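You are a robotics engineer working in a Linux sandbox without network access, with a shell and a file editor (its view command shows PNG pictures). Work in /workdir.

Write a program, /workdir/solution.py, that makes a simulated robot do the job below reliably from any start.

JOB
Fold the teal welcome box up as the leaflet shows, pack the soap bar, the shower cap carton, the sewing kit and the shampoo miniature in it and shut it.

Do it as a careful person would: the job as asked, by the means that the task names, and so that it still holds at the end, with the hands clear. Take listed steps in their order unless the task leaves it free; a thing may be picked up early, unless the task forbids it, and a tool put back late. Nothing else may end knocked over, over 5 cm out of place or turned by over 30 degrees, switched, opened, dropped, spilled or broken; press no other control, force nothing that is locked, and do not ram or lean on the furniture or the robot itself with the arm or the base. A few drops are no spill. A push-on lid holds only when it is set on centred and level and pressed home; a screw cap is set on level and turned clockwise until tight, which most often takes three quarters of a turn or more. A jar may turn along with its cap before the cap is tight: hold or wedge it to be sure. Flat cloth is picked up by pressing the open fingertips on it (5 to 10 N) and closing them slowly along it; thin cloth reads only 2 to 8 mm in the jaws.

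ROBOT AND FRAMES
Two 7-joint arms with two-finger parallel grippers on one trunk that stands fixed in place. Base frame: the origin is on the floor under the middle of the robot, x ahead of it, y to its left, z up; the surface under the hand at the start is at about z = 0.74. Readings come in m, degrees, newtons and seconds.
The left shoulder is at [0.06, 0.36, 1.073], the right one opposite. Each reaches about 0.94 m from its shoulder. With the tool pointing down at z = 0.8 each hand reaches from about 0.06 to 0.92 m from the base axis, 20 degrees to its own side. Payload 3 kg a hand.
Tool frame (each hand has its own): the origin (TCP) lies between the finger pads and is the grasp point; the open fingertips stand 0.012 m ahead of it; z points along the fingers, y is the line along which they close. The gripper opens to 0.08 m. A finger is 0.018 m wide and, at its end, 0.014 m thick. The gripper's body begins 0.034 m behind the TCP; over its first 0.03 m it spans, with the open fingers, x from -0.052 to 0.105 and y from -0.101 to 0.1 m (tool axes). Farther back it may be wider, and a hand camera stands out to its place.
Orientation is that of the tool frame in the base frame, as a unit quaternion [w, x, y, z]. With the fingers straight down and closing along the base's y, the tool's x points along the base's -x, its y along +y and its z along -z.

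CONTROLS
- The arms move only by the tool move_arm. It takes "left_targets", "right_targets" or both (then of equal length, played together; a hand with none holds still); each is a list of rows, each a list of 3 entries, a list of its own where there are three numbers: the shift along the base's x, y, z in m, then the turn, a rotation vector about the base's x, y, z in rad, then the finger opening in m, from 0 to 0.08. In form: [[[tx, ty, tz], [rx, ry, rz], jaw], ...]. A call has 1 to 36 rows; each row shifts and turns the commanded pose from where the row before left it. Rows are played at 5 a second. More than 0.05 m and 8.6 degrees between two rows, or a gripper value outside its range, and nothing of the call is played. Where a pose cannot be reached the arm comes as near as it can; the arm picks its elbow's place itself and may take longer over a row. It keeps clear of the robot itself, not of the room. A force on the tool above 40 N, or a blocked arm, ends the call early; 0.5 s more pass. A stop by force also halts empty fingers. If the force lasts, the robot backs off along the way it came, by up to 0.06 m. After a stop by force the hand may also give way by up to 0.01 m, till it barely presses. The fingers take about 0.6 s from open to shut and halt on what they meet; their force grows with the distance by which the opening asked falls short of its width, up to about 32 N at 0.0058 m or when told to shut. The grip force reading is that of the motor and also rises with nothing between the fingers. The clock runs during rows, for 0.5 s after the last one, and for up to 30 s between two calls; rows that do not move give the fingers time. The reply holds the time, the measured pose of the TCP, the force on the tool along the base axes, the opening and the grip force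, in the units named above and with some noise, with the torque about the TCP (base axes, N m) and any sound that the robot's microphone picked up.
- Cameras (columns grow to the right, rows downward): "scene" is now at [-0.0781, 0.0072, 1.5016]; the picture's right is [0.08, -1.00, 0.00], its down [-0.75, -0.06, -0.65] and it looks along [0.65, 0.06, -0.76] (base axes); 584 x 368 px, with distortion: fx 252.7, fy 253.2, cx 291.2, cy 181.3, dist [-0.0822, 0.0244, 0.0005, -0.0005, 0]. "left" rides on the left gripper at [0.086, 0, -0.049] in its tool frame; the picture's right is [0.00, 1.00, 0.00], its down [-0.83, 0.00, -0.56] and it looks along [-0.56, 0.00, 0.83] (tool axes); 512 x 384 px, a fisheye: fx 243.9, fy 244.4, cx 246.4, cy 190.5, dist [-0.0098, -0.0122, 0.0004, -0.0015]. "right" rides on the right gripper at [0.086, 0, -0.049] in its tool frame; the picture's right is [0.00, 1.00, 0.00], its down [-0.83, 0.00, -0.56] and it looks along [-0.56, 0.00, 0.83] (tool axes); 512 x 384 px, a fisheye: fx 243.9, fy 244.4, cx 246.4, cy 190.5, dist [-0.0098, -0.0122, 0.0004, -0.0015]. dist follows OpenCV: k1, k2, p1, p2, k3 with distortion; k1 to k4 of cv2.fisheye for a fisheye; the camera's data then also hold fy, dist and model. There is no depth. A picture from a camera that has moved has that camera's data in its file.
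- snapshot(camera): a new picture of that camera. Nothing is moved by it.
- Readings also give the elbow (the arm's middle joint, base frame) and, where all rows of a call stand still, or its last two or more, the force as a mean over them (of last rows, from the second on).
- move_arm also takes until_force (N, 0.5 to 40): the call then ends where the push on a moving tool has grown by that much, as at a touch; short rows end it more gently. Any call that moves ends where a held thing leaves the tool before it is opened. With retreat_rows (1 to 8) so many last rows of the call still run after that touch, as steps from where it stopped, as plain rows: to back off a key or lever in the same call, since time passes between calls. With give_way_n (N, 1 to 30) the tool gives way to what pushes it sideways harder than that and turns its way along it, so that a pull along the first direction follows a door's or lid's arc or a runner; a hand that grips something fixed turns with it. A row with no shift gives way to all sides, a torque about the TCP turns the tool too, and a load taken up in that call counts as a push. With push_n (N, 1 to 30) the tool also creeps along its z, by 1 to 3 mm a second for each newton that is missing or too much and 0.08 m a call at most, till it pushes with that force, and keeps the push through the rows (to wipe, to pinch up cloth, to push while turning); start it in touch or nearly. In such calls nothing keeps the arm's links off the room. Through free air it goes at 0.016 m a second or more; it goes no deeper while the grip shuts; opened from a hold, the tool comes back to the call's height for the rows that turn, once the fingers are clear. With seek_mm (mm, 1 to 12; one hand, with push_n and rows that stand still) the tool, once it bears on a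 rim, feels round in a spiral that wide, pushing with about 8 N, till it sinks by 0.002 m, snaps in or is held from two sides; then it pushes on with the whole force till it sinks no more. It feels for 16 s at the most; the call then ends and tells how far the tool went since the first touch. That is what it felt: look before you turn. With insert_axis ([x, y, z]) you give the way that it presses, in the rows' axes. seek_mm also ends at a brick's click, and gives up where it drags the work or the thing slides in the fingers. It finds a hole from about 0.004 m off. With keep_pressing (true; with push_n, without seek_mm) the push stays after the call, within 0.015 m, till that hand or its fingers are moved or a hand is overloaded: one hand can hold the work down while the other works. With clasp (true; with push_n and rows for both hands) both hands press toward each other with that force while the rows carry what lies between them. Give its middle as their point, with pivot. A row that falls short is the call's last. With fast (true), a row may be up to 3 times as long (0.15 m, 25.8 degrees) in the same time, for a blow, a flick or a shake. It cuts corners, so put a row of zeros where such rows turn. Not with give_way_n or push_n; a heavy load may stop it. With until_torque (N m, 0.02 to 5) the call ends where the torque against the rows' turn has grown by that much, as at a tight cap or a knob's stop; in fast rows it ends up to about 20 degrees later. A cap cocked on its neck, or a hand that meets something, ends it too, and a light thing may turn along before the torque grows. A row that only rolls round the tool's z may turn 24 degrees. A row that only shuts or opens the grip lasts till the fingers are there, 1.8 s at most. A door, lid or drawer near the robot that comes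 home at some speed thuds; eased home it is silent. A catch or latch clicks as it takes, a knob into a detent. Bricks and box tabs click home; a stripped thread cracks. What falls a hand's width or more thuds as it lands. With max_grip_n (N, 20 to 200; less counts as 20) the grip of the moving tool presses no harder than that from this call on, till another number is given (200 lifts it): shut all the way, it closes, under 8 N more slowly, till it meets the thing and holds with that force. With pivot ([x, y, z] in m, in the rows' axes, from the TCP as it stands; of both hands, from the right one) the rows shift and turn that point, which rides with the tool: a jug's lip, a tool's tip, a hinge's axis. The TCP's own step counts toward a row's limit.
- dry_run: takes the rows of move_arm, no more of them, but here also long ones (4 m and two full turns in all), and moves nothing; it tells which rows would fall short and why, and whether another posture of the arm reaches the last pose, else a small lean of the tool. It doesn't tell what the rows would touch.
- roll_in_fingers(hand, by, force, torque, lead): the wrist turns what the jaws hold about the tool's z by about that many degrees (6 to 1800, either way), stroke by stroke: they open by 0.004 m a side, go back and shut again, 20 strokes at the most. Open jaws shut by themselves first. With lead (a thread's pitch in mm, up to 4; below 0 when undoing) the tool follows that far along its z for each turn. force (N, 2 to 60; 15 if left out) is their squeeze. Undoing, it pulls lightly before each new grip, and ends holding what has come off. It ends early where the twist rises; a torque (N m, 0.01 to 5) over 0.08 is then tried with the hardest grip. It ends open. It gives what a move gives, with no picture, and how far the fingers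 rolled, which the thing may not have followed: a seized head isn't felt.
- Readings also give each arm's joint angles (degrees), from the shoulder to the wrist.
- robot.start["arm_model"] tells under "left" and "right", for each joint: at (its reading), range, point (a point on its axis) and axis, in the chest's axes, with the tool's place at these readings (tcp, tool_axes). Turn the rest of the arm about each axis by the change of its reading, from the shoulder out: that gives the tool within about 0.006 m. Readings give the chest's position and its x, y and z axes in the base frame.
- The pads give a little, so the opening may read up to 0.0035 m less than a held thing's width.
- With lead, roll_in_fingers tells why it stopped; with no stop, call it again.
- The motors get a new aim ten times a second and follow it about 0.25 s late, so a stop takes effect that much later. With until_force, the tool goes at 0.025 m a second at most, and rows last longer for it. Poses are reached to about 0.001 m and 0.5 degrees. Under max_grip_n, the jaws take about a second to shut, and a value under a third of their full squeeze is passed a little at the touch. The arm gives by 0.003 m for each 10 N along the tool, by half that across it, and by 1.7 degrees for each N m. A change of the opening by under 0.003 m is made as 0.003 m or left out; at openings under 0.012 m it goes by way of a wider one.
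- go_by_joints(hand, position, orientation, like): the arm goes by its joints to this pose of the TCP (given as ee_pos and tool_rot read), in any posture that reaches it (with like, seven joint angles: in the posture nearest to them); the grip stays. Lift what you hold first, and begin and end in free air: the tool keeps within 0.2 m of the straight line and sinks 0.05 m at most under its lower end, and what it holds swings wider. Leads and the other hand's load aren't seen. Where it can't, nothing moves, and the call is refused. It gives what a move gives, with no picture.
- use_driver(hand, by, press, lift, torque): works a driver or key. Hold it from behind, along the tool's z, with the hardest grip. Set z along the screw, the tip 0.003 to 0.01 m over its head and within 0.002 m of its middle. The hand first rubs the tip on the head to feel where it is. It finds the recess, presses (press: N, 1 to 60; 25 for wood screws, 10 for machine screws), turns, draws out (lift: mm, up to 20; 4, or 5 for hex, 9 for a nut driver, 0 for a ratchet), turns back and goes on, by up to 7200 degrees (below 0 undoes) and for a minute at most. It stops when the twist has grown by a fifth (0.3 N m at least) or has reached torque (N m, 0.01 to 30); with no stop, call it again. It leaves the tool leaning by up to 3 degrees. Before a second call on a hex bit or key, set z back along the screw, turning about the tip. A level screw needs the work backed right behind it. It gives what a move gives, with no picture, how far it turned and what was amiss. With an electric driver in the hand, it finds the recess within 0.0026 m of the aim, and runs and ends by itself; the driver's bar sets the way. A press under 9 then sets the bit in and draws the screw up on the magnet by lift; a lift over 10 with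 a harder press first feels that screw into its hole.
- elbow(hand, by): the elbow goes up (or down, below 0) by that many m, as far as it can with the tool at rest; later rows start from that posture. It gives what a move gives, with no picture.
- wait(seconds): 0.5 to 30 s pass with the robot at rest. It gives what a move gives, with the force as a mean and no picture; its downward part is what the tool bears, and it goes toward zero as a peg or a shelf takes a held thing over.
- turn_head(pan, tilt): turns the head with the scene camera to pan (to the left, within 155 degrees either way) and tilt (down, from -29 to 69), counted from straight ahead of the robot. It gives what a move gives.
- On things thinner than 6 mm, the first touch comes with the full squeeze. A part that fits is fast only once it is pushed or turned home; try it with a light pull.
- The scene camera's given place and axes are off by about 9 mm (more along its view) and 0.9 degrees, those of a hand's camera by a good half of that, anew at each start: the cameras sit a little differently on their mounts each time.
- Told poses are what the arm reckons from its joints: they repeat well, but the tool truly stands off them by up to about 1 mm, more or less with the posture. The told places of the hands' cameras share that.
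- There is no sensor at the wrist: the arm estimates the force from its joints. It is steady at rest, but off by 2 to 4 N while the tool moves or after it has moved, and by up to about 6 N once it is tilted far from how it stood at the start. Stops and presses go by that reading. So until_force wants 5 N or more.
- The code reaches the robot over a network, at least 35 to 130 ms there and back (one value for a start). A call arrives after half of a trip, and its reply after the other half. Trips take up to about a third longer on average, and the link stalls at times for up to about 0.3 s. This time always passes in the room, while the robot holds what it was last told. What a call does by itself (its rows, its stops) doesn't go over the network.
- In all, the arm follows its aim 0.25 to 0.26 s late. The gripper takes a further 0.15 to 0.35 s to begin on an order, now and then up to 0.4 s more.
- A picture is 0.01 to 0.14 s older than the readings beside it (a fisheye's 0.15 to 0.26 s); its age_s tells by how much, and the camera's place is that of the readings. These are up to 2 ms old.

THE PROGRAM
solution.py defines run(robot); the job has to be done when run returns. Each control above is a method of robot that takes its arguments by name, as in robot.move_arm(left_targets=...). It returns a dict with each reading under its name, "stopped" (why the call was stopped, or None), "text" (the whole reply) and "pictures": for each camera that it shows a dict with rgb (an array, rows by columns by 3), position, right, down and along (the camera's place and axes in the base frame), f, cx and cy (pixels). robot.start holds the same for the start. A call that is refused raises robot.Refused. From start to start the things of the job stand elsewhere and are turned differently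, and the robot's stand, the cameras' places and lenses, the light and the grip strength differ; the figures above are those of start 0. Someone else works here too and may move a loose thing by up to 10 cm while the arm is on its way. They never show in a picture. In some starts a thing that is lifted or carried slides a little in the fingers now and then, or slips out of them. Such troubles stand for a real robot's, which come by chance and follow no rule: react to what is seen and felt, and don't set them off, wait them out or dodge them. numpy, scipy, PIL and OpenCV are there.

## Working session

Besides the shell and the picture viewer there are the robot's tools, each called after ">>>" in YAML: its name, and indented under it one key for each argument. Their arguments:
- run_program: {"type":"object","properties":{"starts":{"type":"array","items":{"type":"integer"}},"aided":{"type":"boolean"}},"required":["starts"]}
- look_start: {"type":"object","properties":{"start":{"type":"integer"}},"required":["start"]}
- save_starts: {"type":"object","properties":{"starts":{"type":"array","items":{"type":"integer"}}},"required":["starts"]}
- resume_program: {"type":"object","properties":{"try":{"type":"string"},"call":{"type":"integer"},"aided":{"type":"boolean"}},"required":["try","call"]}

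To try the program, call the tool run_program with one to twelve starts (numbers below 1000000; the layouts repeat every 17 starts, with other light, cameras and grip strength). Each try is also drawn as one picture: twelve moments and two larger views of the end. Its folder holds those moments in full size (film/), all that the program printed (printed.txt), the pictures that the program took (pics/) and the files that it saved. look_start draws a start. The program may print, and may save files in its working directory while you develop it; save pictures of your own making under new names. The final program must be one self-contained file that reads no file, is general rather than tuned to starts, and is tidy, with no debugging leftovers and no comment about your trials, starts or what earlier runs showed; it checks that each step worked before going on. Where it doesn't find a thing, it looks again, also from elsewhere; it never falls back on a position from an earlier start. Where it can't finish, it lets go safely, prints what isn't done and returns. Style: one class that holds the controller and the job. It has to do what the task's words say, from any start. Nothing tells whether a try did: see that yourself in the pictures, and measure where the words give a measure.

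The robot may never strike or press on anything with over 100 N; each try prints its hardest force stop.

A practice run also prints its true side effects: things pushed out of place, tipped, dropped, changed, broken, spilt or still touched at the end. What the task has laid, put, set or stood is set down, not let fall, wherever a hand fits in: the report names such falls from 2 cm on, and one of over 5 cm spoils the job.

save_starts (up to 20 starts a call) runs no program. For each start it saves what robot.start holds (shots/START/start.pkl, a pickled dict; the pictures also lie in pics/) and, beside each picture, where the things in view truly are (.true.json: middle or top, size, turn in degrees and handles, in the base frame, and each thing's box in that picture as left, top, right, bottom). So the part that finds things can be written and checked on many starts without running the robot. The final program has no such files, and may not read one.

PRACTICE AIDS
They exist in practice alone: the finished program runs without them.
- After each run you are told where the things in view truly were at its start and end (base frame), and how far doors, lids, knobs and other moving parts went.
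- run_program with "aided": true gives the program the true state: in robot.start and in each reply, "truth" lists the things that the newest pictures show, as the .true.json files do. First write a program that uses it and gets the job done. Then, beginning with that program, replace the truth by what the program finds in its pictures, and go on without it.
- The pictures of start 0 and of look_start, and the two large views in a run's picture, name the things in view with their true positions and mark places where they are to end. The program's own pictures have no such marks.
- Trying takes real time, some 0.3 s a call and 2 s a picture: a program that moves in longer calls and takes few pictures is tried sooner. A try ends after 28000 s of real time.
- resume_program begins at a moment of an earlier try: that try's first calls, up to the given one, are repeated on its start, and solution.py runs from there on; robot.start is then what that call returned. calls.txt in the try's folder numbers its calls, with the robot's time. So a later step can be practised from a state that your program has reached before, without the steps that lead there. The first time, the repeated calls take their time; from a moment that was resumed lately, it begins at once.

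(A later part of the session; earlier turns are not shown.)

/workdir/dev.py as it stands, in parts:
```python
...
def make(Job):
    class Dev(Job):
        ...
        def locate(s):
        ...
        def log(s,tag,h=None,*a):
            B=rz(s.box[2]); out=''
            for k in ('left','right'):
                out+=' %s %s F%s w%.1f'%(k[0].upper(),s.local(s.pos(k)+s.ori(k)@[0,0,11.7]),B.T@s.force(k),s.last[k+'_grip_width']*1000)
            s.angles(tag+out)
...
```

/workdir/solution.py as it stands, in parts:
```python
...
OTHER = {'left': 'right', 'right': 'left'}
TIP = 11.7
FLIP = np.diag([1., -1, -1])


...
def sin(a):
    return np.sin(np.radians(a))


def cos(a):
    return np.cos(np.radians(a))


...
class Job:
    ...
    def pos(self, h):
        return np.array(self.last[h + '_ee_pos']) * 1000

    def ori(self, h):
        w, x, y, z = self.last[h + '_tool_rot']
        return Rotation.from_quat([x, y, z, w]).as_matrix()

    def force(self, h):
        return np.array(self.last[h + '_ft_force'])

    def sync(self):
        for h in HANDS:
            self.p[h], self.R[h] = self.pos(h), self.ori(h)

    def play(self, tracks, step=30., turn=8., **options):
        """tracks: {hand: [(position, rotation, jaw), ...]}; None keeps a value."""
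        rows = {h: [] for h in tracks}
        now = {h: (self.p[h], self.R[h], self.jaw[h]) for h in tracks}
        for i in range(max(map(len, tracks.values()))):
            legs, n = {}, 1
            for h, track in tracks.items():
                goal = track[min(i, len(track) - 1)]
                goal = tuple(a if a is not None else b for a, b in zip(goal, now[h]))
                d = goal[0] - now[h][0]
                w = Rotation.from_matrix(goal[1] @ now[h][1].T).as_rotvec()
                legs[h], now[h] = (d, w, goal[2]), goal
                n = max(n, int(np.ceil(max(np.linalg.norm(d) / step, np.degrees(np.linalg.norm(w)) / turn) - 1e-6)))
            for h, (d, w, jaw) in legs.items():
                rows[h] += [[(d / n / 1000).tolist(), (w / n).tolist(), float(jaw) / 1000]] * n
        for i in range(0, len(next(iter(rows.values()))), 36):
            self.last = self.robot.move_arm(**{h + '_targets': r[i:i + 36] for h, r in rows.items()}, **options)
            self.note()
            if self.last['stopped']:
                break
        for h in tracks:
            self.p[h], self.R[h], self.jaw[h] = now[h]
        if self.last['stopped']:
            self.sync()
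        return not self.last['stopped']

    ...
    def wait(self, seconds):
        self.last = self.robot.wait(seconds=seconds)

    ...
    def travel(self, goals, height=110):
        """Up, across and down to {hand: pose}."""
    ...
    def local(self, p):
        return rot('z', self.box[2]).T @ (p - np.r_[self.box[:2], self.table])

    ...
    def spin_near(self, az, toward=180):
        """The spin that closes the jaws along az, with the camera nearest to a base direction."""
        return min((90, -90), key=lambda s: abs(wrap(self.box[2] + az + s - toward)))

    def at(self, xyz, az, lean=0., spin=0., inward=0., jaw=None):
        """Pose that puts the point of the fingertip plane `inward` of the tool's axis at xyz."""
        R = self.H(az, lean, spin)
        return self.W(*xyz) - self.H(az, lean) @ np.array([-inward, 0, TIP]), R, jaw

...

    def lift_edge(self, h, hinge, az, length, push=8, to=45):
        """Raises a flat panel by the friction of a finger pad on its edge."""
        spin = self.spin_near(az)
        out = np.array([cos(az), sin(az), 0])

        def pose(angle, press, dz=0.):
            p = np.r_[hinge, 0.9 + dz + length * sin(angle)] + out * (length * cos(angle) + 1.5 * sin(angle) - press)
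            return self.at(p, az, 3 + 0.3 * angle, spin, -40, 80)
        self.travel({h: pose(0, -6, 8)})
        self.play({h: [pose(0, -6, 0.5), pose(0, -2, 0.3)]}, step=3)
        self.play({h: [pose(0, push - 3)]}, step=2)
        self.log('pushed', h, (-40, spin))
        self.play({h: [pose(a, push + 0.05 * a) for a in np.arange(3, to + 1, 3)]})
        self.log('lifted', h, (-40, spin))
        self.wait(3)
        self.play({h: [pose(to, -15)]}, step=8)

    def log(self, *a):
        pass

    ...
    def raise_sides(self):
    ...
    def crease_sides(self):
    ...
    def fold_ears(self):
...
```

View /workdir/start0/pics/000_scene.png

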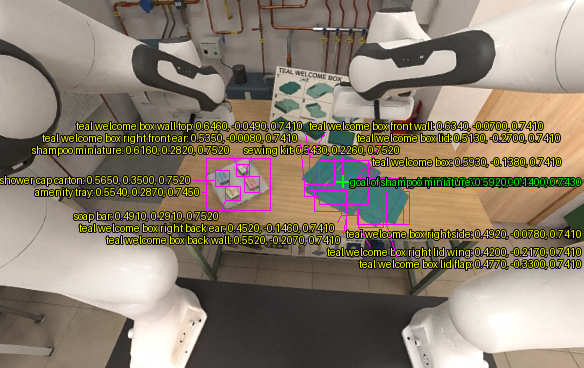

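```bash
cd /workdir && ls . runs/015_start11 runs/015_start11/* | head -60; ls *.png; nproc; free -g
```

```text
runs/015_start11/calls.txt
runs/015_start11/film.png
runs/015_start11/printed.txt
runs/015_start11/solution.py

.:
__pycache__
cal0.py
dev.py
exp.py
geo.py
lib.py
log.txt
mk.py
pics
runs
shots
solution.py
start0

runs/015_start11:
calls.txt
film
film.png
pics
printed.txt
solution.py

runs/015_start11/film:
00_29s.png
01_43s.png
02_49s.png
03_69s.png
04_94s.png
05_129s.png
06_193s.png
07_316s.png
08_322s.png
09_386s.png
10_449s.png
11_480s.png

runs/015_start11/pics:
044_scene.json
044_scene.png
046_scene.json
046_scene.png
048_scene.json
048_scene.png
050_scene.json
050_scene.png
052_scene.json
052_scene.png
054_scene.json
054_scene.png
058_scene.json
058_scene.png
060_scene.json
060_scene.png
2
               total        used        free      shared  buff/cache   available
Mem:               3           0           3           0           0           3
Swap:              0           0           0ls: cannot access '*.png': No such file or directory
```

```bash
cd /workdir && cat > exp.py <<'E'
j.locate()
j.raise_sides()
j.crease_sides()
j.fold_ears()
j.locate()
E
```

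```text
(no output)
```

>>> run_program:
  starts: [11]
  aided: true

```text
start 11: the program ran to its end; ended at 194 s after 78 calls; force stops 0; side effects: none; picture: runs/017_start11/film.png
truly, at the start (base frame, m): teal welcome box middle [0.532, -0.109, 0.741], turned -110.0 degrees; soap bar middle [0.65, 0.173, 0.752], turned -166.0 degrees; teal welcome box inside top [0.534, -0.11, 0.743], turned -110.0 degrees; shower cap carton middle [0.557, 0.155, 0.752], turned -175.0 degrees; sewing kit middle [0.634, 0.255, 0.752], turned -173.0 degrees; shampoo miniature middle [0.543, 0.239, 0.752], turned -164.0 degrees; teal welcome box back wall middle [0.607, -0.137, 0.741], turned to -0.0 degrees (shut 90.0, open 0.0); teal welcome box front wall middle [0.457, -0.082, 0.741], turned to -0.0 degrees (shut 90.0, open 0.0); teal welcome box left side middle [0.572, 0.001, 0.741], turned to 0.0 degrees (shut 90.0, open 0.0); teal welcome box wall top middle [0.435, -0.074, 0.741], turned to 0.0 degrees (shut 90.0, open 0.0); teal welcome box right side middle [0.492, -0.22, 0.741], turned to 0.0 degrees (shut 90.0, open 0.0); teal welcome box left back ear middle [0.646, -0.026, 0.741], turned to 0.0 degrees (shut 90.0, open 0.0); teal welcome box right back ear middle [0.567, -0.246, 0.741], turned to 0.0 degrees (shut 90.0, open 0.0); teal welcome box lid middle [0.677, -0.162, 0.741], turned to -0.0 degrees (shut 90.0, open 0.0); teal welcome box inner wall middle [0.413, -0.066, 0.741], turned to 0.0 degrees (shut 90.0, open 0.0); teal welcome box left front ear middle [0.495, 0.028, 0.741], turned to -0.0 degrees (shut 90.0, open 0.0)
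truly, at the end (base frame, m): teal welcome box middle [0.536, -0.101, 0.742], turned -110.0 degrees; soap bar middle [0.65, 0.173, 0.752], turned -166.0 degrees; teal welcome box inside top [0.538, -0.102, 0.743], turned -110.0 degrees; shower cap carton middle [0.557, 0.155, 0.752], turned -175.0 degrees; sewing kit middle [0.634, 0.255, 0.752], turned -173.0 degrees; shampoo miniature middle [0.543, 0.239, 0.752], turned -164.0 degrees; teal welcome box right side middle [0.495, -0.211, 0.742], turned to 0.0 degrees (shut 90.0, open 0.0); teal welcome box right front ear middle [0.419, -0.182, 0.742], turned to 0.0 degrees (shut 90.0, open 0.0); teal welcome box right back ear middle [0.569, -0.238, 0.742], turned to 0.0 degrees (shut 90.0, open 0.0); teal welcome box front wall middle [0.461, -0.073, 0.742], turned to 0.0 degrees (shut 90.0, open 0.0); teal welcome box back wall middle [0.611, -0.129, 0.742], turned to -0.0 degrees (shut 90.0, open 0.0); teal welcome box wall top middle [0.439, -0.065, 0.742], turned to -0.0 degrees (shut 90.0, open 0.0); teal welcome box inner wall middle [0.417, -0.057, 0.742], turned to -0.0 degrees (shut 90.0, open 0.0); teal welcome box right lid wing middle [0.646, -0.256, 0.742], turned to 0.0 degrees (shut 90.0, open 0.0); teal welcome box lid middle [0.681, -0.155, 0.742], turned to 0.0 degrees (shut 90.0, open 0.0); teal welcome box left side middle [0.577, 0.009, 0.742], turned to 0.0 degrees (shut 90.0, open 0.0)
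truly, parts that move: teal welcome box back wall turns from 90 (shut) to 0 (open) degrees: -0 at the start, -0 to -0 on the way, -0 at the end; teal welcome box front wall turns from 90 (shut) to 0 (open) degrees: -0 at the start, -0 to -0 on the way, 0 at the end; teal welcome box left side turns from 90 (shut) to 0 (open) degrees: 0 at the start, 0 to 0 on the way, 0 at the end; teal welcome box wall top turns from 90 (shut) to 0 (open) degrees: 0 at the start, 0 to 0 on the way, -0 at the end; teal welcome box right side turns from 90 (shut) to 0 (open) degrees: 0 at the start, 0 to 0 on the way, 0 at the end; teal welcome box left back ear turns from 90 (shut) to 0 (open) degrees: 0 at the start, 0 to 0 on the way, 0 at the end; teal welcome box right back ear turns from 90 (shut) to 0 (open) degrees: 0 at the start, 0 to 0 on the way, 0 at the end; teal welcome box lid turns from 90 (shut) to 0 (open) degrees: -0 at the start, -0 to -0 on the way, 0 at the end
```

```bash
cd /workdir && cat log.txt
```

```text
#1 locate | ([0.532, -0.109, 0.741], -110.0, 0) 
#2 locate | ([0.532, -0.109, 0.741], -110.0, 0) 
   ! #3 left hand out of reach, approached as far as the arm can: row 17 (row 17: the arm would meet the other arm; short by 0.013 m and 3.0 degrees)
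#8 locate | ([0.532, -0.109, 0.741], -110.0, 0) 
#12 pushed L [-106.8  -23.8   88.5] F[-0.2  0.  -0.3] w49.9 R [93.3 -0.5  3.1] F[1.7 0.9 0.3] w80.0 | ([0.534, -0.105, 0.742], -110.0, 0) 
#14 lifted L [-106.8  -23.9   88.5] F[0.8 0.4 1.2] w49.9 R [78.  -0.6 41.1] F[ 0.4  1.6 -0.5] w80.0 | ([0.536, -0.102, 0.742], -110.0, 0) 
#20 locate | ([0.536, -0.102, 0.742], -110.0, 0) 
#24 locate | ([0.536, -0.102, 0.741], -110.0, 0) 
#28 pushed L [-147.7  -25.5  110.6] F[0.5 0.5 0.8] w80.0 R [53.5 -0.7  4.7] F[ 1.6 -3.  23.6] w49.9 | ([0.536, -0.102, 0.741], -110.0, 0) 
#30 lifted L [-133.2  -24.3  148.8] F[ 1.1 -0.   0.1] w80.0 R [53.5 -0.6  4.7] F[ 2.1 -3.  24.1] w49.9 | ([0.536, -0.102, 0.741], -110.0, 0) 
#36 locate | ([0.536, -0.102, 0.742], -110.0, 0) 
#39 creased L [-137.   -24.1  131.1] F[ 0.7 -0.1  0.8] w0.0 R [81.9 -1.  23.2] F[-0.5 -0.1  0.5] w0.0 | ([0.536, -0.102, 0.742], -110.0, 0) 
#42 locate | ([0.536, -0.102, 0.742], -110.0, 0) 
#50 ear L [-129.7  -23.8   94.1] F[ 0.6  0.2 -0.1] w49.9 R [ 69.8 -45.4  16.9] F[-1.7  0.9  0.2] w0.0 | ([0.536, -0.102, 0.742], -110.0, 0) 
#55 ear L [-129.6  -23.8   94.1] F[1.  1.4 0.9] w49.9 R [69.9 42.9 17.1] F[-1.8  1.9  1.3] w0.0 | ([0.536, -0.102, 0.742], -110.0, 0) 
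#61 locate | ([0.536, -0.102, 0.742], -110.0, 0) 
#67 ear L [-124.2  -68.7  124.4] F[ 1.8 -0.2 -1.3] w0.0 R [75.4 -1.2  4. ] F[ 0.5 -1.  12.7] w50.2 | ([0.536, -0.101, 0.741], -110.0, 0) 
#72 ear L [-124.3   19.9  125.1] F[1.4 0.2 0.7] w0.0 R [75.3 -1.2  4. ] F[-0.3  1.1 11.6] w50.2 | ([0.536, -0.101, 0.741], -110.0, 0) 
#78 locate | ([0.536, -0.101, 0.742], -110.0, 0) 
end #78 193.4
```

```bash
cd /workdir && sed -n 1,6p runs/017_start11/calls.txt | cut -c1-400; python3 - <<'E'
import pickle,numpy as np
s=pickle.load(open('shots/11/start.pkl','rb'))
print(s.keys())
for h in ('left','right'):
    m=s['arm_model'][h]
    print(h, {k:(v if k!='joints' else None) for k,v in m.items()})
    for j in m.get('joints',[]): print('  ',j)
E
```

```text
1 0.1 s snapshot
2 0.2 s snapshot
3 4.3 s move_arm
4 6.5 s move_arm
5 7.8 s move_arm
6 9.0 s move_arm
dict_keys(['stopped', 'text', 'time_s', 'left_ee_pos', 'left_tool_rot', 'left_ft_force', 'left_ft_torque', 'left_grip_width', 'left_grasp_force', 'left_joint angles', 'left_elbow', 'right_ee_pos', 'right_tool_rot', 'right_ft_force', 'right_ft_torque', 'right_grip_width', 'right_grasp_force', 'right_joint angles', 'right_elbow', 'chest position', 'chest axes', 'head pan, tilt', 'pictures', 'arm_model'])
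left {'at': [-1.43, -10.33, 0.23, 138.25, -0.01, 52.15, -1.3], 'range': [[-164.0, 164.0], [-99.0, 99.0], [-164.0, 164.0], [6.0, 174.0], [-164.0, 164.0], [-33.0, 179.0], [-209.0, 119.0]], 'point': [[0.06, 0.36, 0.0], [0.06, 0.36, 0.0], [0.0034, 0.3586, 0.3109], [0.0845, 0.3603, 0.3257], [0.438, 0.3679, 0.1547], [0.438, 0.3679, 0.1547], [0.5259, 0.3698, 0.0476]], 'axis': [[0.0, 0.0, -1.0], [-0.025, 0.9997, 0.0], [0.1792, 0.0045, -0.9838], [-0.0211, 0.9998, 0.0007], [-0.7886, -0.0171, 0.6146], [-0.021, 0.9998, 0.0009], [0.0014, -0.0008, 1.0]], 'slides': [False, False, False, False, False, False, False], 'tcp': [0.5257, 0.3699, -0.0524], 'tool_axes': [[-1.0, 0.0017, 0.0014], [0.0017, 1.0, 0.0008], [-0.0014, 0.0008, -1.0]]}
right {'at': [22.37, 6.38, 4.7, 125.07, -0.74, 48.57, 27.56], 'range': [[-164.0, 164.0], [-99.0, 99.0], [-164.0, 164.0], [6.0, 174.0], [-164.0, 164.0], [-33.0, 179.0], [-209.0, 119.0]], 'point': [[0.06, -0.36, 0.0], [0.06, -0.36, 0.0], [0.0925, -0.3466, 0.314], [0.1655, -0.3093, 0.3049], [0.4697, -0.152, 0.1127], [0.4697, -0.152, 0.1127], [0.5478, -0.1114, 0.0057]], 'axis': [[0.0, 0.0, 1.0], [-0.3806, 0.9247, 0.0], [0.1028, 0.0423, 0.9938], [-0.4546, 0.8907, 0.0091], [0.6651, 0.3462, -0.6617], [-0.4621, 0.8868, -0.0005], [0.0003, -0.0005, -1.0]], 'slides': [False, False, False, False, False, False, False], 'tcp': [0.5478, -0.1115, -0.0943], 'tool_axes': [[-1.0, 0.0006, -0.0003], [0.0006, 1.0, -0.0005], [0.0003, -0.0005, -1.0]]}
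```

```bash
cd /workdir && python3 - <<'E'
s=open('solution.py').read()
s=s.replace("""            if self.last['stopped']:
                break
        for h in tracks:""","""            done = not self.last['stopped'] and 'out of reach' not in self.last['text']
            if not done:
                break
        for h in tracks:""")
s=s.replace("""        if self.last['stopped']:
            self.sync()
        return not self.last['stopped']
""","""        if not done:
            self.sync()
        return done
""")
open('solution.py','w').write(s)
d=open('dev.py').read()
d=d.replace("""            for k in ('left','right'):
                out+=' %s %s F%s w%.1f'%(k[0].upper(),s.local(s.pos(k)+s.ori(k)@[0,0,11.7]),B.T@s.force(k),s.last[k+'_grip_width']*1000)""",
"""            for k in ([h] if h else ('left','right')):
                out+=' %s %s F%s w%.1f g%.0f'%(k[0].upper(),s.local(s.pos(k)+s.ori(k)@[0,0,11.7]),B.T@s.force(k),s.last[k+'_grip_width']*1000,s.last[k+'_grasp_force'])""")
open('dev.py','w').write(d)
E
cat > exp.py <<'E'
j.locate()
h='right'; az=0; hinge=np.array([96.5,0]); L=41.2
spin=j.spin_near(az); out=np.array([cos(az),sin(az),0])
def pose(rA,z,lean,w):
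    # rA: place of the heel (outer corner) of the inner finger
    return j.at(np.r_[hinge,z]+out*rA, az, lean, spin, w/2+14, w)
w=58; rA=L+4-w-14
j.travel({h:pose(rA,12,1.5,w)})
j.play({h:[pose(rA,-8,1.5,w)]},step=2); j.log('pressed',h)
j.play({h:[pose(rA+6,-8,1.5,w-12)]*4},step=2); j.log('closed',h)
rA+=6; w-=12
for k,th in enumerate([3,6,9,12,15,18,21,24]):
    if th in(9,15,21): w-=3; rA+=1.5
    j.play({h:[pose(rA,-8,1.5-th,w)]},turn=1.5); j.log('th%d'%th,h)
E
```

```text
(no output)
```

>>> run_program:
  starts: [11]
  aided: true

```text
start 11: the program ran to its end; ended at 18 s after 22 calls; force stops 0; side effects: welcome box is still touched; welcome box right side is still touched; picture: runs/018_start11/film.png
truly, at the start (base frame, m): teal welcome box middle [0.532, -0.109, 0.741], turned -110.0 degrees; soap bar middle [0.65, 0.173, 0.752], turned -166.0 degrees; teal welcome box inside top [0.534, -0.11, 0.743], turned -110.0 degrees; shower cap carton middle [0.557, 0.155, 0.752], turned -175.0 degrees; sewing kit middle [0.634, 0.255, 0.752], turned -173.0 degrees; shampoo miniature middle [0.543, 0.239, 0.752], turned -164.0 degrees; teal welcome box back wall middle [0.607, -0.137, 0.741], turned to -0.0 degrees (shut 90.0, open 0.0); teal welcome box front wall middle [0.457, -0.082, 0.741], turned to -0.0 degrees (shut 90.0, open 0.0); teal welcome box left side middle [0.572, 0.001, 0.741], turned to 0.0 degrees (shut 90.0, open 0.0); teal welcome box wall top middle [0.435, -0.074, 0.741], turned to 0.0 degrees (shut 90.0, open 0.0); teal welcome box right side middle [0.492, -0.22, 0.741], turned to 0.0 degrees (shut 90.0, open 0.0); teal welcome box left back ear middle [0.646, -0.026, 0.741], turned to 0.0 degrees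 (shut 90.0, open 0.0); teal welcome box right back ear middle [0.567, -0.246, 0.741], turned to 0.0 degrees (shut 90.0, open 0.0); teal welcome box lid middle [0.677, -0.162, 0.741], turned to -0.0 degrees (shut 90.0, open 0.0); teal welcome box inner wall middle [0.413, -0.066, 0.741], turned to 0.0 degrees (shut 90.0, open 0.0); teal welcome box left front ear middle [0.495, 0.028, 0.741], turned to -0.0 degrees (shut 90.0, open 0.0)
truly, at the end (base frame, m): teal welcome box middle [0.54, -0.094, 0.742], turned -111.0 degrees; soap bar middle [0.65, 0.173, 0.752], turned -166.0 degrees; teal welcome box inside top [0.542, -0.095, 0.743], turned -111.0 degrees; shower cap carton middle [0.557, 0.155, 0.752], turned -175.0 degrees; sewing kit middle [0.634, 0.255, 0.752], turned -173.0 degrees; shampoo miniature middle [0.543, 0.239, 0.752], turned -164.0 degrees; teal welcome box right side middle [0.499, -0.204, 0.742], turned to 2.5 degrees (shut 90.0, open 0.0); teal welcome box right back ear middle [0.573, -0.231, 0.742], turned to 0.1 degrees (shut 90.0, open 0.0); teal welcome box right front ear middle [0.423, -0.174, 0.742], turned to 0.1 degrees (shut 90.0, open 0.0); teal welcome box back wall middle [0.615, -0.122, 0.742], turned to 0.0 degrees (shut 90.0, open 0.0); teal welcome box front wall middle [0.466, -0.066, 0.742], turned to 0.1 degrees (shut 90.0, open 0.0); teal welcome box right lid wing middle [0.649, -0.25, 0.742], turned to 0.0 degrees (shut 90.0, open 0.0); teal welcome box wall top middle [0.443, -0.057, 0.742], turned to -0.0 degrees (shut 90.0, open 0.0); teal welcome box inner wall middle [0.421, -0.049, 0.742], turned to -0.0 degrees (shut 90.0, open 0.0); teal welcome box lid middle [0.684, -0.149, 0.742], turned to -0.0 degrees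 (shut 90.0, open 0.0); teal welcome box left side middle [0.582, 0.015, 0.742], turned to 0.0 degrees (shut 90.0, open 0.0)
truly, parts that move: teal welcome box back wall turns from 90 (shut) to 0 (open) degrees: -0 at the start, -0 to -0 on the way, 0 at the end; teal welcome box front wall turns from 90 (shut) to 0 (open) degrees: -0 at the start, -0 to 0.1 on the way, 0.1 at the end; teal welcome box left side turns from 90 (shut) to 0 (open) degrees: 0 at the start, 0 to 0 on the way, 0 at the end; teal welcome box wall top turns from 90 (shut) to 0 (open) degrees: 0 at the start, 0 to 0 on the way, -0 at the end; teal welcome box right side turns from 90 (shut) to 0 (open) degrees: 0 at the start, 0 to 14.3 on the way, 2.5 at the end; teal welcome box left back ear turns from 90 (shut) to 0 (open) degrees: 0 at the start, 0 to 0 on the way, 0 at the end; teal welcome box right back ear turns from 90 (shut) to 0 (open) degrees: 0 at the start, 0 to 0.1 on the way, 0.1 at the end; teal welcome box lid turns from 90 (shut) to 0 (open) degrees: -0 at the start, -0 to -0 on the way, -0 at the end
```

```bash
cd /workdir && cat log.txt
```

```text
#1 locate | ([0.532, -0.109, 0.741], -110.0, 0) 
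#4 pressed R [112.   -0.4   1.6] F[ 4.7 -7.  29.4] w57.4 g0 | ([0.532, -0.109, 0.741], -110.0, 0) 
#6 closed R [111.1   0.4   1.6] F[ 4.4 -4.9 27.2] w49.0 g11 | ([0.533, -0.108, 0.741], -110.0, 0) 
#8 th3 R [111.1   0.5   2.5] F[ 5.4 -5.6 24.6] w48.7 g10 | ([0.533, -0.108, 0.741], -110.0, 0) RS=2.9
#10 th6 R [111.1   0.5   4.1] F[ 5.9 -4.  22.8] w48.7 g10 | ([0.534, -0.108, 0.741], -110.0, 0) RS=6.6
#12 th9 R [111.    0.6   5.7] F[ 4.1 -2.9 22.1] w47.6 g20 | ([0.534, -0.108, 0.741], -110.0, 0) RS=10.7
#14 th12 R [110.7   1.    6.8] F[ 6.8 -4.8 22.4] w47.3 g18 | ([0.534, -0.108, 0.741], -110.0, 0) RS=14.3
#16 th15 R [110.9   1.    8.3] F[ 6.4 -3.6 23.9] w38.3 g0 | ([0.54, -0.094, 0.742], -111.0, 0) RS=2.5
#18 th18 R [110.1   1.3   9.9] F[ 6.3 -2.4 21.8] w38.3 g0 | ([0.54, -0.094, 0.741], -111.0, 0) RS=2.5
#20 th21 R [109.6   1.3  11.5] F[ 6.5 -0.9 22.5] w38.3 g0 | ([0.54, -0.094, 0.742], -111.0, 0) RS=2.5
#22 th24 R [108.9   1.2  13.3] F[ 6.5 -0.4 23.7] w38.0 g0 | ([0.54, -0.094, 0.742], -111.0, 0) RS=2.5
end #22 17.3
```

```bash
cd /workdir && cat > exp.py <<'E'
j.locate()
h='right'; az=0; hinge=np.array([96.5,0]); L=41.2
spin=j.spin_near(az); out=np.array([cos(az),sin(az),0])
def pose(rA,z,lean,w):
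    # rA: place of the heel (outer corner) of the inner finger
    return j.at(np.r_[hinge,z]+out*rA, az, lean, spin, w/2+14, w)
w=58; rA=L+4-w-14
j.travel({h:pose(rA,12,1.5,w)})
j.play({h:[pose(rA,-8,1.5,w)]},step=2); j.log('pressed',h)
j.play({h:[pose(rA+6,-8,1.5,w-12)]*4},step=2); j.log('closed',h)
rA+=6; w-=12
for k,th in enumerate([3,6,9,12,14,16,18,20,22,24,26]):
    if j.last[h+'_grasp_force']<10.5: w-=3.01; rA+=1.5
    j.play({h:[pose(rA,-8,1.5-th,w)]},turn=1.5); j.log('th%d w%d'%(th,w),h)
    if th in (12,20): j.robot.snapshot(camera='right')
E
```

```text
(no output)
```

>>> run_program:
  starts: [11]
  aided: true

```text
start 11: the program ran to its end; ended at 21 s after 30 calls; force stops 0; side effects: welcome box is still touched; welcome box right side is still touched; picture: runs/019_start11/film.png
truly, at the start (base frame, m): teal welcome box middle [0.532, -0.109, 0.741], turned -110.0 degrees; soap bar middle [0.65, 0.173, 0.752], turned -166.0 degrees; teal welcome box inside top [0.534, -0.11, 0.743], turned -110.0 degrees; shower cap carton middle [0.557, 0.155, 0.752], turned -175.0 degrees; sewing kit middle [0.634, 0.255, 0.752], turned -173.0 degrees; shampoo miniature middle [0.543, 0.239, 0.752], turned -164.0 degrees; teal welcome box back wall middle [0.607, -0.137, 0.741], turned to -0.0 degrees (shut 90.0, open 0.0); teal welcome box front wall middle [0.457, -0.082, 0.741], turned to -0.0 degrees (shut 90.0, open 0.0); teal welcome box left side middle [0.572, 0.001, 0.741], turned to 0.0 degrees (shut 90.0, open 0.0); teal welcome box wall top middle [0.435, -0.074, 0.741], turned to 0.0 degrees (shut 90.0, open 0.0); teal welcome box right side middle [0.492, -0.22, 0.741], turned to 0.0 degrees (shut 90.0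, open 0.0); teal welcome box left back ear middle [0.646, -0.026, 0.741], turned to 0.0 degrees (shut 90.0, open 0.0); teal welcome box right back ear middle [0.567, -0.246, 0.741], turned to 0.0 degrees (shut 90.0, open 0.0); teal welcome box lid middle [0.677, -0.162, 0.741], turned to -0.0 degrees (shut 90.0, open 0.0); teal welcome box inner wall middle [0.413, -0.066, 0.741], turned to 0.0 degrees (shut 90.0, open 0.0); teal welcome box left front ear middle [0.495, 0.028, 0.741], turned to -0.0 degrees (shut 90.0, open 0.0)
truly, at the end (base frame, m): teal welcome box middle [0.534, -0.108, 0.741], turned -110.0 degrees; soap bar middle [0.65, 0.173, 0.752], turned -166.0 degrees; teal welcome box inside top [0.535, -0.108, 0.743], turned -110.0 degrees; shower cap carton middle [0.557, 0.155, 0.752], turned -175.0 degrees; sewing kit middle [0.634, 0.255, 0.752], turned -173.0 degrees; shampoo miniature middle [0.543, 0.239, 0.752], turned -164.0 degrees; teal welcome box right side middle [0.496, -0.214, 0.753], turned to 35.1 degrees (shut 90.0, open 0.0); teal welcome box right back ear middle [0.57, -0.241, 0.753], turned to 0.1 degrees (shut 90.0, open 0.0); teal welcome box right front ear middle [0.419, -0.187, 0.753], turned to 0.1 degrees (shut 90.0, open 0.0); teal welcome box front wall middle [0.459, -0.081, 0.742], turned to 0.1 degrees (shut 90.0, open 0.0); teal welcome box back wall middle [0.609, -0.134, 0.742], turned to 0.0 degrees (shut 90.0, open 0.0); teal welcome box wall top middle [0.436, -0.073, 0.742], turned to -0.0 degrees (shut 90.0, open 0.0); teal welcome box right lid wing middle [0.646, -0.261, 0.742], turned to 0.0 degrees (shut 90.0, open 0.0); teal welcome box inner wall middle [0.414, -0.065, 0.742], turned to -0.0 degrees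 (shut 90.0, open 0.0); teal welcome box lid middle [0.679, -0.159, 0.742], turned to -0.0 degrees (shut 90.0, open 0.0); teal welcome box left side middle [0.573, 0.003, 0.742], turned to 0.0 degrees (shut 90.0, open 0.0)
truly, parts that move: teal welcome box back wall turns from 90 (shut) to 0 (open) degrees: -0 at the start, -0 to -0 on the way, 0 at the end; teal welcome box front wall turns from 90 (shut) to 0 (open) degrees: -0 at the start, -0 to 0.1 on the way, 0.1 at the end; teal welcome box left side turns from 90 (shut) to 0 (open) degrees: 0 at the start, 0 to 0 on the way, 0 at the end; teal welcome box wall top turns from 90 (shut) to 0 (open) degrees: 0 at the start, 0 to 0 on the way, -0 at the end; teal welcome box right side turns from 90 (shut) to 0 (open) degrees: 0 at the start, 0 to 35.1 on the way, 35.1 at the end; teal welcome box left back ear turns from 90 (shut) to 0 (open) degrees: 0 at the start, 0 to 0 on the way, 0 at the end; teal welcome box right back ear turns from 90 (shut) to 0 (open) degrees: 0 at the start, 0 to 0.1 on the way, 0.1 at the end; teal welcome box lid turns from 90 (shut) to 0 (open) degrees: -0 at the start, -0 to -0 on the way, -0 at the end
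```

```bash
cd /workdir && cat log.txt; ls runs/019*/pics
```

```text
#1 locate | ([0.532, -0.109, 0.741], -110.0, 0) 
#4 pressed R [112.   -0.4   1.6] F[ 4.7 -7.  29.4] w57.4 g0 | ([0.532, -0.109, 0.741], -110.0, 0) 
#6 closed R [111.1   0.4   1.6] F[ 4.5 -4.8 27.3] w49.0 g11 | ([0.533, -0.108, 0.741], -110.0, 0) 
#8 th3 w46 R [111.1   0.5   2.5] F[ 5.5 -5.5 24.8] w48.7 g10 | ([0.533, -0.108, 0.741], -110.0, 0) RS=2.9
#10 th6 w46 R [111.    0.6   4.2] F[ 4.9 -5.3 22.9] w48.7 g10 | ([0.534, -0.108, 0.741], -110.0, 0) RS=6.9
#12 th9 w42 R [111.    0.7   5.6] F[ 4.9 -3.7 23.9] w47.6 g20 | ([0.534, -0.108, 0.741], -110.0, 0) RS=10.6
#14 th12 w42 R [110.7   1.    6.8] F[ 5.2 -3.3 21.2] w47.3 g18 | ([0.534, -0.108, 0.741], -110.0, 0) RS=14.3
#17 th14 w42 R [110.3   0.9   8.2] F[ 3.4 -1.8 21.4] w47.0 g17 | ([0.534, -0.108, 0.741], -110.0, 0) RS=17.2
#19 th16 w42 R [109.9   0.9   9.3] F[ 4.2 -1.  21.4] w46.7 g15 | ([0.534, -0.108, 0.741], -110.0, 0) RS=20.1
#21 th18 w42 R [109.5   1.1  10.6] F[ 4.5 -0.3 21.2] w46.7 g15 | ([0.534, -0.108, 0.741], -110.0, 0) RS=22.5
#23 th20 w42 R [109.    1.   11.8] F[ 5.5 -0.5 22. ] w46.1 g13 | ([0.534, -0.108, 0.741], -110.0, 0) RS=25.8
#26 th22 w42 R [108.1   1.   13.3] F[ 4.8 -1.8 23.4] w45.8 g12 | ([0.534, -0.108, 0.741], -110.0, 0) RS=29.4
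#28 th24 w42 R [107.7   1.3  14.3] F[ 5.1 -0.5 23.5] w45.5 g10 | ([0.534, -0.108, 0.741], -110.0, 0) RS=32.2
#30 th26 w39 R [107.1   1.1  15.3] F[ 3.7 -1.2 27. ] w44.4 g15 | ([0.534, -0.108, 0.741], -110.0, 0) RS=35.1
end #30 21.2
000_left.json
000_left.png
000_right.json
000_right.png
000_scene.json
000_scene.png
001_scene.json
001_scene.png
005_scene.json
005_scene.png
007_scene.json
007_scene.png
009_scene.json
009_scene.png
011_scene.json
011_scene.png
013_scene.json
013_scene.png
015_scene.json
015_scene.png
016_right.json
016_right.png
018_scene.json
018_scene.png
020_scene.json
020_scene.png
022_scene.json
022_scene.png
024_scene.json
024_scene.png
025_right.json
025_right.png
027_scene.json
027_scene.png
029_scene.json
029_scene.png
031_scene.json
031_scene.png
```

```bash
cd /workdir && cat > exp.py <<'E'
j.locate()
h='right'; az=0; hinge=np.array([96.5,0]); L=41.2
spin=j.spin_near(az); out=np.array([cos(az),sin(az),0])
def pose(d,z,lean,w,jaw):
    p,R,_=j.at(np.r_[hinge,z]-out*d, az, lean, spin, w/2+14); return p,R,jaw
def geo(d,phi):
    e=np.array([d+L*cos(phi)+1.0*sin(phi), L*sin(phi)-1.2-0.5*cos(phi)]); return -np.degrees(np.arctan2(e[1],e[0])), np.hypot(*e)-14
w=80; d=w+14-L-3.5
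j.travel({h:pose(d,12,1.2,w,w)})
j.play({h:[pose(d,-8,1.2,w,w)]},step=2); j.log('pressed',h)
jaw=80-11; d-=3.5
j.play({h:[pose(d,-8,1.2,geo(d,0)[1],jaw)]*3},step=2); j.log('closed',h)
for phi in range(6,61,6):
    if j.last[h+'_grasp_force']<10.5 and j.last[h+'_grip_width']*1000-jaw<3.5: jaw-=3.01
    lean,w=geo(d,phi)
    j.play({h:[pose(d,-8,lean,w,jaw)]},turn=1.5); j.log('phi%d lean%.0f w%.1f jaw%d'%(phi,lean,w,jaw),h)
for lean in (-22,-17,-12,-6,0):
    w=j.last[h+'_grip_width']*1000
    if j.last[h+'_grasp_force']<8: jaw-=3.01
    j.play({h:[pose(d,-5,lean,w,jaw)]},turn=1.5); j.log('lean%.0f w%.1f jaw%d'%(lean,w,jaw),h)
E
```

```text
(no output)
```

>>> run_program:
  starts: [11]
  aided: true

```text
start 11: the program ran to its end; ended at 28 s after 36 calls; force stops 1, the hardest at 40 N; side effects: welcome box is still touched; welcome box right side is still touched; picture: runs/020_start11/film.png
truly, at the start (base frame, m): teal welcome box middle [0.532, -0.109, 0.741], turned -110.0 degrees; soap bar middle [0.65, 0.173, 0.752], turned -166.0 degrees; teal welcome box inside top [0.534, -0.11, 0.743], turned -110.0 degrees; shower cap carton middle [0.557, 0.155, 0.752], turned -175.0 degrees; sewing kit middle [0.634, 0.255, 0.752], turned -173.0 degrees; shampoo miniature middle [0.543, 0.239, 0.752], turned -164.0 degrees; teal welcome box back wall middle [0.607, -0.137, 0.741], turned to -0.0 degrees (shut 90.0, open 0.0); teal welcome box front wall middle [0.457, -0.082, 0.741], turned to -0.0 degrees (shut 90.0, open 0.0); teal welcome box left side middle [0.572, 0.001, 0.741], turned to 0.0 degrees (shut 90.0, open 0.0); teal welcome box wall top middle [0.435, -0.074, 0.741], turned to 0.0 degrees (shut 90.0, open 0.0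); teal welcome box right side middle [0.492, -0.22, 0.741], turned to 0.0 degrees (shut 90.0, open 0.0); teal welcome box left back ear middle [0.646, -0.026, 0.741], turned to 0.0 degrees (shut 90.0, open 0.0); teal welcome box right back ear middle [0.567, -0.246, 0.741], turned to 0.0 degrees (shut 90.0, open 0.0); teal welcome box lid middle [0.677, -0.162, 0.741], turned to -0.0 degrees (shut 90.0, open 0.0); teal welcome box inner wall middle [0.413, -0.066, 0.741], turned to 0.0 degrees (shut 90.0, open 0.0); teal welcome box left front ear middle [0.495, 0.028, 0.741], turned to -0.0 degrees (shut 90.0, open 0.0)
truly, at the end (base frame, m): teal welcome box middle [0.536, -0.101, 0.741], turned -110.0 degrees; soap bar middle [0.65, 0.173, 0.752], turned -166.0 degrees; teal welcome box inside top [0.538, -0.102, 0.743], turned -110.0 degrees; shower cap carton middle [0.557, 0.155, 0.752], turned -175.0 degrees; sewing kit middle [0.634, 0.255, 0.752], turned -173.0 degrees; shampoo miniature middle [0.543, 0.239, 0.752], turned -164.0 degrees; teal welcome box right side middle [0.496, -0.211, 0.741], turned to -0.0 degrees (shut 90.0, open 0.0); teal welcome box right back ear middle [0.57, -0.238, 0.742], turned to 0.1 degrees (shut 90.0, open 0.0); teal welcome box right front ear middle [0.42, -0.183, 0.742], turned to 0.0 degrees (shut 90.0, open 0.0); teal welcome box back wall middle [0.611, -0.129, 0.742], turned to 0.0 degrees (shut 90.0, open 0.0); teal welcome box front wall middle [0.461, -0.074, 0.742], turned to 0.2 degrees (shut 90.0, open 0.0); teal welcome box wall top middle [0.439, -0.066, 0.742], turned to -0.0 degrees (shut 90.0, open 0.0); teal welcome box right lid wing middle [0.647, -0.255, 0.742], turned to 0.0 degrees (shut 90.0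, open 0.0); teal welcome box inner wall middle [0.417, -0.058, 0.742], turned to -0.0 degrees (shut 90.0, open 0.0); teal welcome box lid middle [0.681, -0.154, 0.742], turned to -0.0 degrees (shut 90.0, open 0.0); teal welcome box left side middle [0.576, 0.009, 0.742], turned to 0.2 degrees (shut 90.0, open 0.0)
truly, parts that move: teal welcome box back wall turns from 90 (shut) to 0 (open) degrees: -0 at the start, -0 to 0.1 on the way, 0 at the end; teal welcome box front wall turns from 90 (shut) to 0 (open) degrees: -0 at the start, -0 to 0.2 on the way, 0.2 at the end; teal welcome box left side turns from 90 (shut) to 0 (open) degrees: 0 at the start, 0 to 0.2 on the way, 0.2 at the end; teal welcome box wall top turns from 90 (shut) to 0 (open) degrees: 0 at the start, 0 to 0 on the way, -0 at the end; teal welcome box right side turns from 90 (shut) to 0 (open) degrees: 0 at the start, 0 to 52.3 on the way, -0 at the end; teal welcome box left back ear turns from 90 (shut) to 0 (open) degrees: 0 at the start, 0 to 0 on the way, 0 at the end; teal welcome box right back ear turns from 90 (shut) to 0 (open) degrees: 0 at the start, 0 to 0.1 on the way, 0.1 at the end; teal welcome box lid turns from 90 (shut) to 0 (open) degrees: -0 at the start, -0.1 to -0 on the way, -0 at the end
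```

```bash
cd /workdir && cat log.txt
```

```text
#1 locate | ([0.532, -0.109, 0.741], -110.0, 0) 
#4 pressed R [100.    0.2   1.6] F[ 6.2 -6.2 29.5] w79.8 g0 | ([0.532, -0.109, 0.741], -110.0, 0) 
   ! #5 stopped in row 1 (right hand): the force on the tool passed its limit at 40 N (the readings are from after the stop); the commanded pose is now the measured one
#6 closed R [98.9  1.7  1.8] F[0.  0.5 2.6] w68.7 g0 | ([0.535, -0.106, 0.741], -110.0, 0) RS=0.4
#8 phi6 lean-2 w72.9 jaw65 R [99.   1.7  2.5] F[ 1.6 -3.3 24.4] w67.9 g8 | ([0.535, -0.106, 0.741], -110.0, 0) RS=2.9
#10 phi12 lean-5 w72.6 jaw62 R [98.9  1.7  4.5] F[ 3.  -1.9 22.9] w67.6 g18 | ([0.535, -0.106, 0.741], -110.0, 0) RS=7.7
#12 phi18 lean-7 w72.0 jaw62 R [98.5  1.6  6.4] F[ 4.1  0.  20.1] w67.0 g17 | ([0.535, -0.106, 0.741], -110.0, 0) RS=12.7
#14 phi24 lean-10 w71.2 jaw62 R [98.   1.9  8. ] F[ 3.7 -0.3 19.3] w66.7 g15 | ([0.535, -0.106, 0.741], -110.0, 0) RS=17.8
#16 phi30 lean-13 w70.1 jaw62 R [97.2  1.7 10.3] F[ 3.8 -0.5 19.8] w66.1 g12 | ([0.535, -0.106, 0.741], -110.0, 0) RS=23.2
#18 phi36 lean-16 w68.9 jaw62 R [96.2  1.9 12.3] F[ 4.   1.2 19.5] w65.0 g9 | ([0.535, -0.106, 0.741], -110.0, 0) RS=28.6
#20 phi42 lean-19 w67.4 jaw59 R [94.8  2.  15.2] F[ 4.   0.3 21.4] w63.2 g13 | ([0.535, -0.106, 0.741], -110.0, 0) RS=35.9
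#22 phi48 lean-21 w65.6 jaw59 R [93.9  1.9 16.6] F[ 5.7  0.7 22.7] w62.3 g8 | ([0.535, -0.106, 0.741], -110.0, 0) RS=40.6
#24 phi54 lean-24 w63.7 jaw56 R [92.2  1.9 19.2] F[ 5.9  1.8 23.5] w60.0 g10 | ([0.535, -0.106, 0.741], -110.0, 0) RS=47.2
#26 phi60 lean-27 w61.5 jaw56 R [90.4  2.  20.5] F[ 8.5 -0.2 26.1] w58.6 g6 | ([0.535, -0.106, 0.741], -110.0, 0) RS=52.3
#28 lean-22 w58.6 jaw53 R [93.3  2.1 18.3] F[ 8.7  1.3 26. ] w57.4 g14 | ([0.536, -0.104, 0.741], -110.0, 0) RS=42.8
#30 lean-17 w57.4 jaw53 R [89.9  1.5 12.7] F[-0.6  1.9 15. ] w53.4 g0 | ([0.537, -0.1, 0.741], -110.0, 0) RS=23.6
#32 lean-12 w53.4 jaw50 R [89.4  1.4  8.8] F[ 2.   1.9 16.3] w49.6 g0 | ([0.536, -0.101, 0.741], -110.0, 0) RS=18.3
#34 lean-6 w49.6 jaw47 R [89.1  1.6  5.1] F[ 1.3 -2.7 19.4] w46.4 g0 | ([0.536, -0.102, 0.741], -110.0, 0) RS=7.8
#36 lean0 w46.4 jaw44 R [89.   1.5  2.8] F[ 3.5 -1.5 25.2] w46.4 g0 | ([0.536, -0.101, 0.741], -110.0, 0) 
end #36 27.4
```

```bash
cd /workdir && python3 - <<'E'
s=open('solution.py').read()
a=s.index('    def lift_edge'); b=s.index('    def log(')
s=s[:a]+'''    def width(self, h):
        return self.last[h + '_grip_width'] * 1000

    def squeeze(self, h):
        return self.last[h + '_grasp_force']

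    def start_panel(self, h, hinge, az, length, spin, jaw=66, angle=52):
        """Starts a flat panel: one finger pins the card behind the crease, the other's pad tips the edge up."""
        out = np.array([cos(az), sin(az), 0])
        heel = jaw + FINGER - length - 4.5

        def pose(lean, width, z=-7.):
            return self.at(np.r_[hinge, z] - out * heel, az, lean, spin, width / 2 + FINGER, jaw)

        def edge(a):
            r, z = reach - length * (1 - cos(a)) + sin(a), length * sin(a) - 1.2 - 0.5 * cos(a)
            return -np.degrees(np.arctan2(z, r)), np.hypot(r, z) - FINGER

        self.travel({h: pose(1.2, jaw, 12)})
        self.play({h: [pose(1.2, jaw)]}, step=2)
        self.log('pressed', h)
        for _ in range(6):
            width = self.width(h) - (3 if self.squeeze(h) < 3 else 1)
            jaw -= 3.01
            self.play({h: [pose(1.2, width)] * 2})
            if self.squeeze(h) > 9:
                break
        self.log('squeezed', h)
        reach = self.width(h) + FINGER
        for a in np.linspace(0, angle, 9)[1:]:
            if self.squeeze(h) < 10.5 and self.width(h) - jaw < 3.5:
                jaw -= 3.01
            self.play({h: [pose(*edge(a))]}, turn=1.5)
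            self.log('a%d' % a, h)
        self.wait(6)
        for a in (0.8 * angle, 0.6 * angle, 0.55 * angle):
            jaw = min(jaw + 3.01, 80)
            self.play({h: [pose(*edge(a))]}, turn=1.5)
            self.log('back%d' % a, h)
        jaw = min(jaw + 3.01, 80)
        self.play({h: [pose(edge(a)[0], jaw)] * 2})
        self.play({h: [pose(edge(a)[0], jaw, 8)]}, step=4)
        self.log('released', h)

    def clamp_panel(self, h, hinge, az, length, spin, rest=28, overlap=14):
        """Closes the jaws on a slanting panel while the hand rises, which stands the panel up between them."""
        out = np.array([cos(az), sin(az), 0])

        def pose(a, slack):
            z = 1.5 + length * sin(a) + 1.5 * cos(a) - overlap
            outer, inner = length * cos(a) + 1.5 * sin(a), (z - 1.5) * cos(a) / sin(a) - 1.5 / sin(a)
            return self.at(np.r_[hinge, z] + out * (outer + inner) / 2, az, 0, spin, 0, max(0, outer - inner + slack))
        p, R, jaw = pose(rest, 18)
        self.play({h: [(self.p[h] + [0, 0, 15], None, None), (p + [0, 0, 25], R, jaw), (p, R, jaw)]}, step=8)
        self.log('astride', h)
        self.play({h: [pose(rest, s) for s in (14, 10, 6, 2, -2)] + [pose(a, -3) for a in np.linspace(rest, 90, 8)[1:]] + [pose(90, -3)] * 3}, max_grip_n=20)
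        self.log('clamped', h)

    def lean_panel(self, h, hinge, az, spin, height, angles):
        out = np.array([cos(az), sin(az), 0])
        self.play({h: [self.at(np.r_[hinge, 1.5 + height * sin(a)] + out * height * cos(a), az, 90 - a, spin) for a in angles]}, turn=3)

'''+s[b:]
s=s.replace("TIP = 11.7\n","TIP = 11.7\nFINGER = 14.\n")
open('solution.py','w').write(s)
E
cat > exp.py <<'E'
j.locate()
h='right'; az=0; hinge=np.array([96.5,0]); L=41.2
spin=j.spin_near(az)
j.start_panel(h,hinge,az,L,spin)
j.locate()
j.clamp_panel(h,hinge,az,L,spin)
j.locate()
for a in (100,110,118,123,126):
    j.lean_panel(h,hinge,az,spin,27,[a]); j.log('lean%d'%a,h)
j.wait(10)
j.lean_panel(h,hinge,az,spin,27,[110,95,80]); j.log('back',h)
j.play({h:[(None,None,30)]*3}); j.log('open',h)
E
```

```text
(no output)
```

>>> run_program:
  starts: [11]
  aided: true

```text
start 11: the program ran to its end; ended at 64 s after 54 calls; force stops 0; side effects: none; picture: runs/021_start11/film.png
truly, at the start (base frame, m): teal welcome box middle [0.532, -0.109, 0.741], turned -110.0 degrees; soap bar middle [0.65, 0.173, 0.752], turned -166.0 degrees; teal welcome box inside top [0.534, -0.11, 0.743], turned -110.0 degrees; shower cap carton middle [0.557, 0.155, 0.752], turned -175.0 degrees; sewing kit middle [0.634, 0.255, 0.752], turned -173.0 degrees; shampoo miniature middle [0.543, 0.239, 0.752], turned -164.0 degrees; teal welcome box back wall middle [0.607, -0.137, 0.741], turned to -0.0 degrees (shut 90.0, open 0.0); teal welcome box front wall middle [0.457, -0.082, 0.741], turned to -0.0 degrees (shut 90.0, open 0.0); teal welcome box left side middle [0.572, 0.001, 0.741], turned to 0.0 degrees (shut 90.0, open 0.0); teal welcome box wall top middle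 [0.435, -0.074, 0.741], turned to 0.0 degrees (shut 90.0, open 0.0); teal welcome box right side middle [0.492, -0.22, 0.741], turned to 0.0 degrees (shut 90.0, open 0.0); teal welcome box left back ear middle [0.646, -0.026, 0.741], turned to 0.0 degrees (shut 90.0, open 0.0); teal welcome box right back ear middle [0.567, -0.246, 0.741], turned to 0.0 degrees (shut 90.0, open 0.0); teal welcome box lid middle [0.677, -0.162, 0.741], turned to -0.0 degrees (shut 90.0, open 0.0); teal welcome box inner wall middle [0.413, -0.066, 0.741], turned to 0.0 degrees (shut 90.0, open 0.0); teal welcome box left front ear middle [0.495, 0.028, 0.741], turned to -0.0 degrees (shut 90.0, open 0.0)
truly, at the end (base frame, m): teal welcome box middle [0.538, -0.09, 0.742], turned -110.0 degrees; soap bar middle [0.65, 0.173, 0.752], turned -166.0 degrees; teal welcome box inside top [0.54, -0.091, 0.743], turned -110.0 degrees; shower cap carton middle [0.557, 0.155, 0.752], turned -175.0 degrees; sewing kit middle [0.634, 0.255, 0.752], turned -173.0 degrees; shampoo miniature middle [0.543, 0.239, 0.752], turned -164.0 degrees; teal welcome box right side middle [0.503, -0.187, 0.761], turned to 73.5 degrees (shut 90.0, open 0.0); teal welcome box right back ear middle [0.578, -0.214, 0.761], turned to 0.0 degrees (shut 90.0, open 0.0); teal welcome box right front ear middle [0.427, -0.159, 0.761], turned to 0.0 degrees (shut 90.0, open 0.0); teal welcome box back wall middle [0.613, -0.118, 0.742], turned to 0.0 degrees (shut 90.0, open 0.0); teal welcome box front wall middle [0.463, -0.063, 0.742], turned to 0.1 degrees (shut 90.0, open 0.0); teal welcome box wall top middle [0.441, -0.055, 0.742], turned to -0.0 degrees (shut 90.0, open 0.0); teal welcome box right lid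 wing middle [0.649, -0.245, 0.742], turned to 0.0 degrees (shut 90.0, open 0.0); teal welcome box inner wall middle [0.419, -0.047, 0.742], turned to -0.0 degrees (shut 90.0, open 0.0); teal welcome box lid middle [0.683, -0.143, 0.742], turned to -0.0 degrees (shut 90.0, open 0.0); teal welcome box left side middle [0.578, 0.02, 0.742], turned to 0.6 degrees (shut 90.0, open 0.0)
truly, parts that move: teal welcome box back wall turns from 90 (shut) to 0 (open) degrees: -0 at the start, -0 to 0.1 on the way, 0 at the end; teal welcome box front wall turns from 90 (shut) to 0 (open) degrees: -0 at the start, -0 to 0.2 on the way, 0.1 at the end; teal welcome box left side turns from 90 (shut) to 0 (open) degrees: 0 at the start, 0 to 0.7 on the way, 0.6 at the end; teal welcome box wall top turns from 90 (shut) to 0 (open) degrees: 0 at the start, 0 to 0 on the way, -0 at the end; teal welcome box right side turns from 90 (shut) to 0 (open) degrees: 0 at the start, 0 to 127.2 on the way, 73.5 at the end; teal welcome box left back ear turns from 90 (shut) to 0 (open) degrees: 0 at the start, 0 to 0 on the way, 0 at the end; teal welcome box right back ear turns from 90 (shut) to 0 (open) degrees: 0 at the start, 0 to 0 on the way, 0 at the end; teal welcome box lid turns from 90 (shut) to 0 (open) degrees: -0 at the start, -0.1 to -0 on the way, -0 at the end
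```

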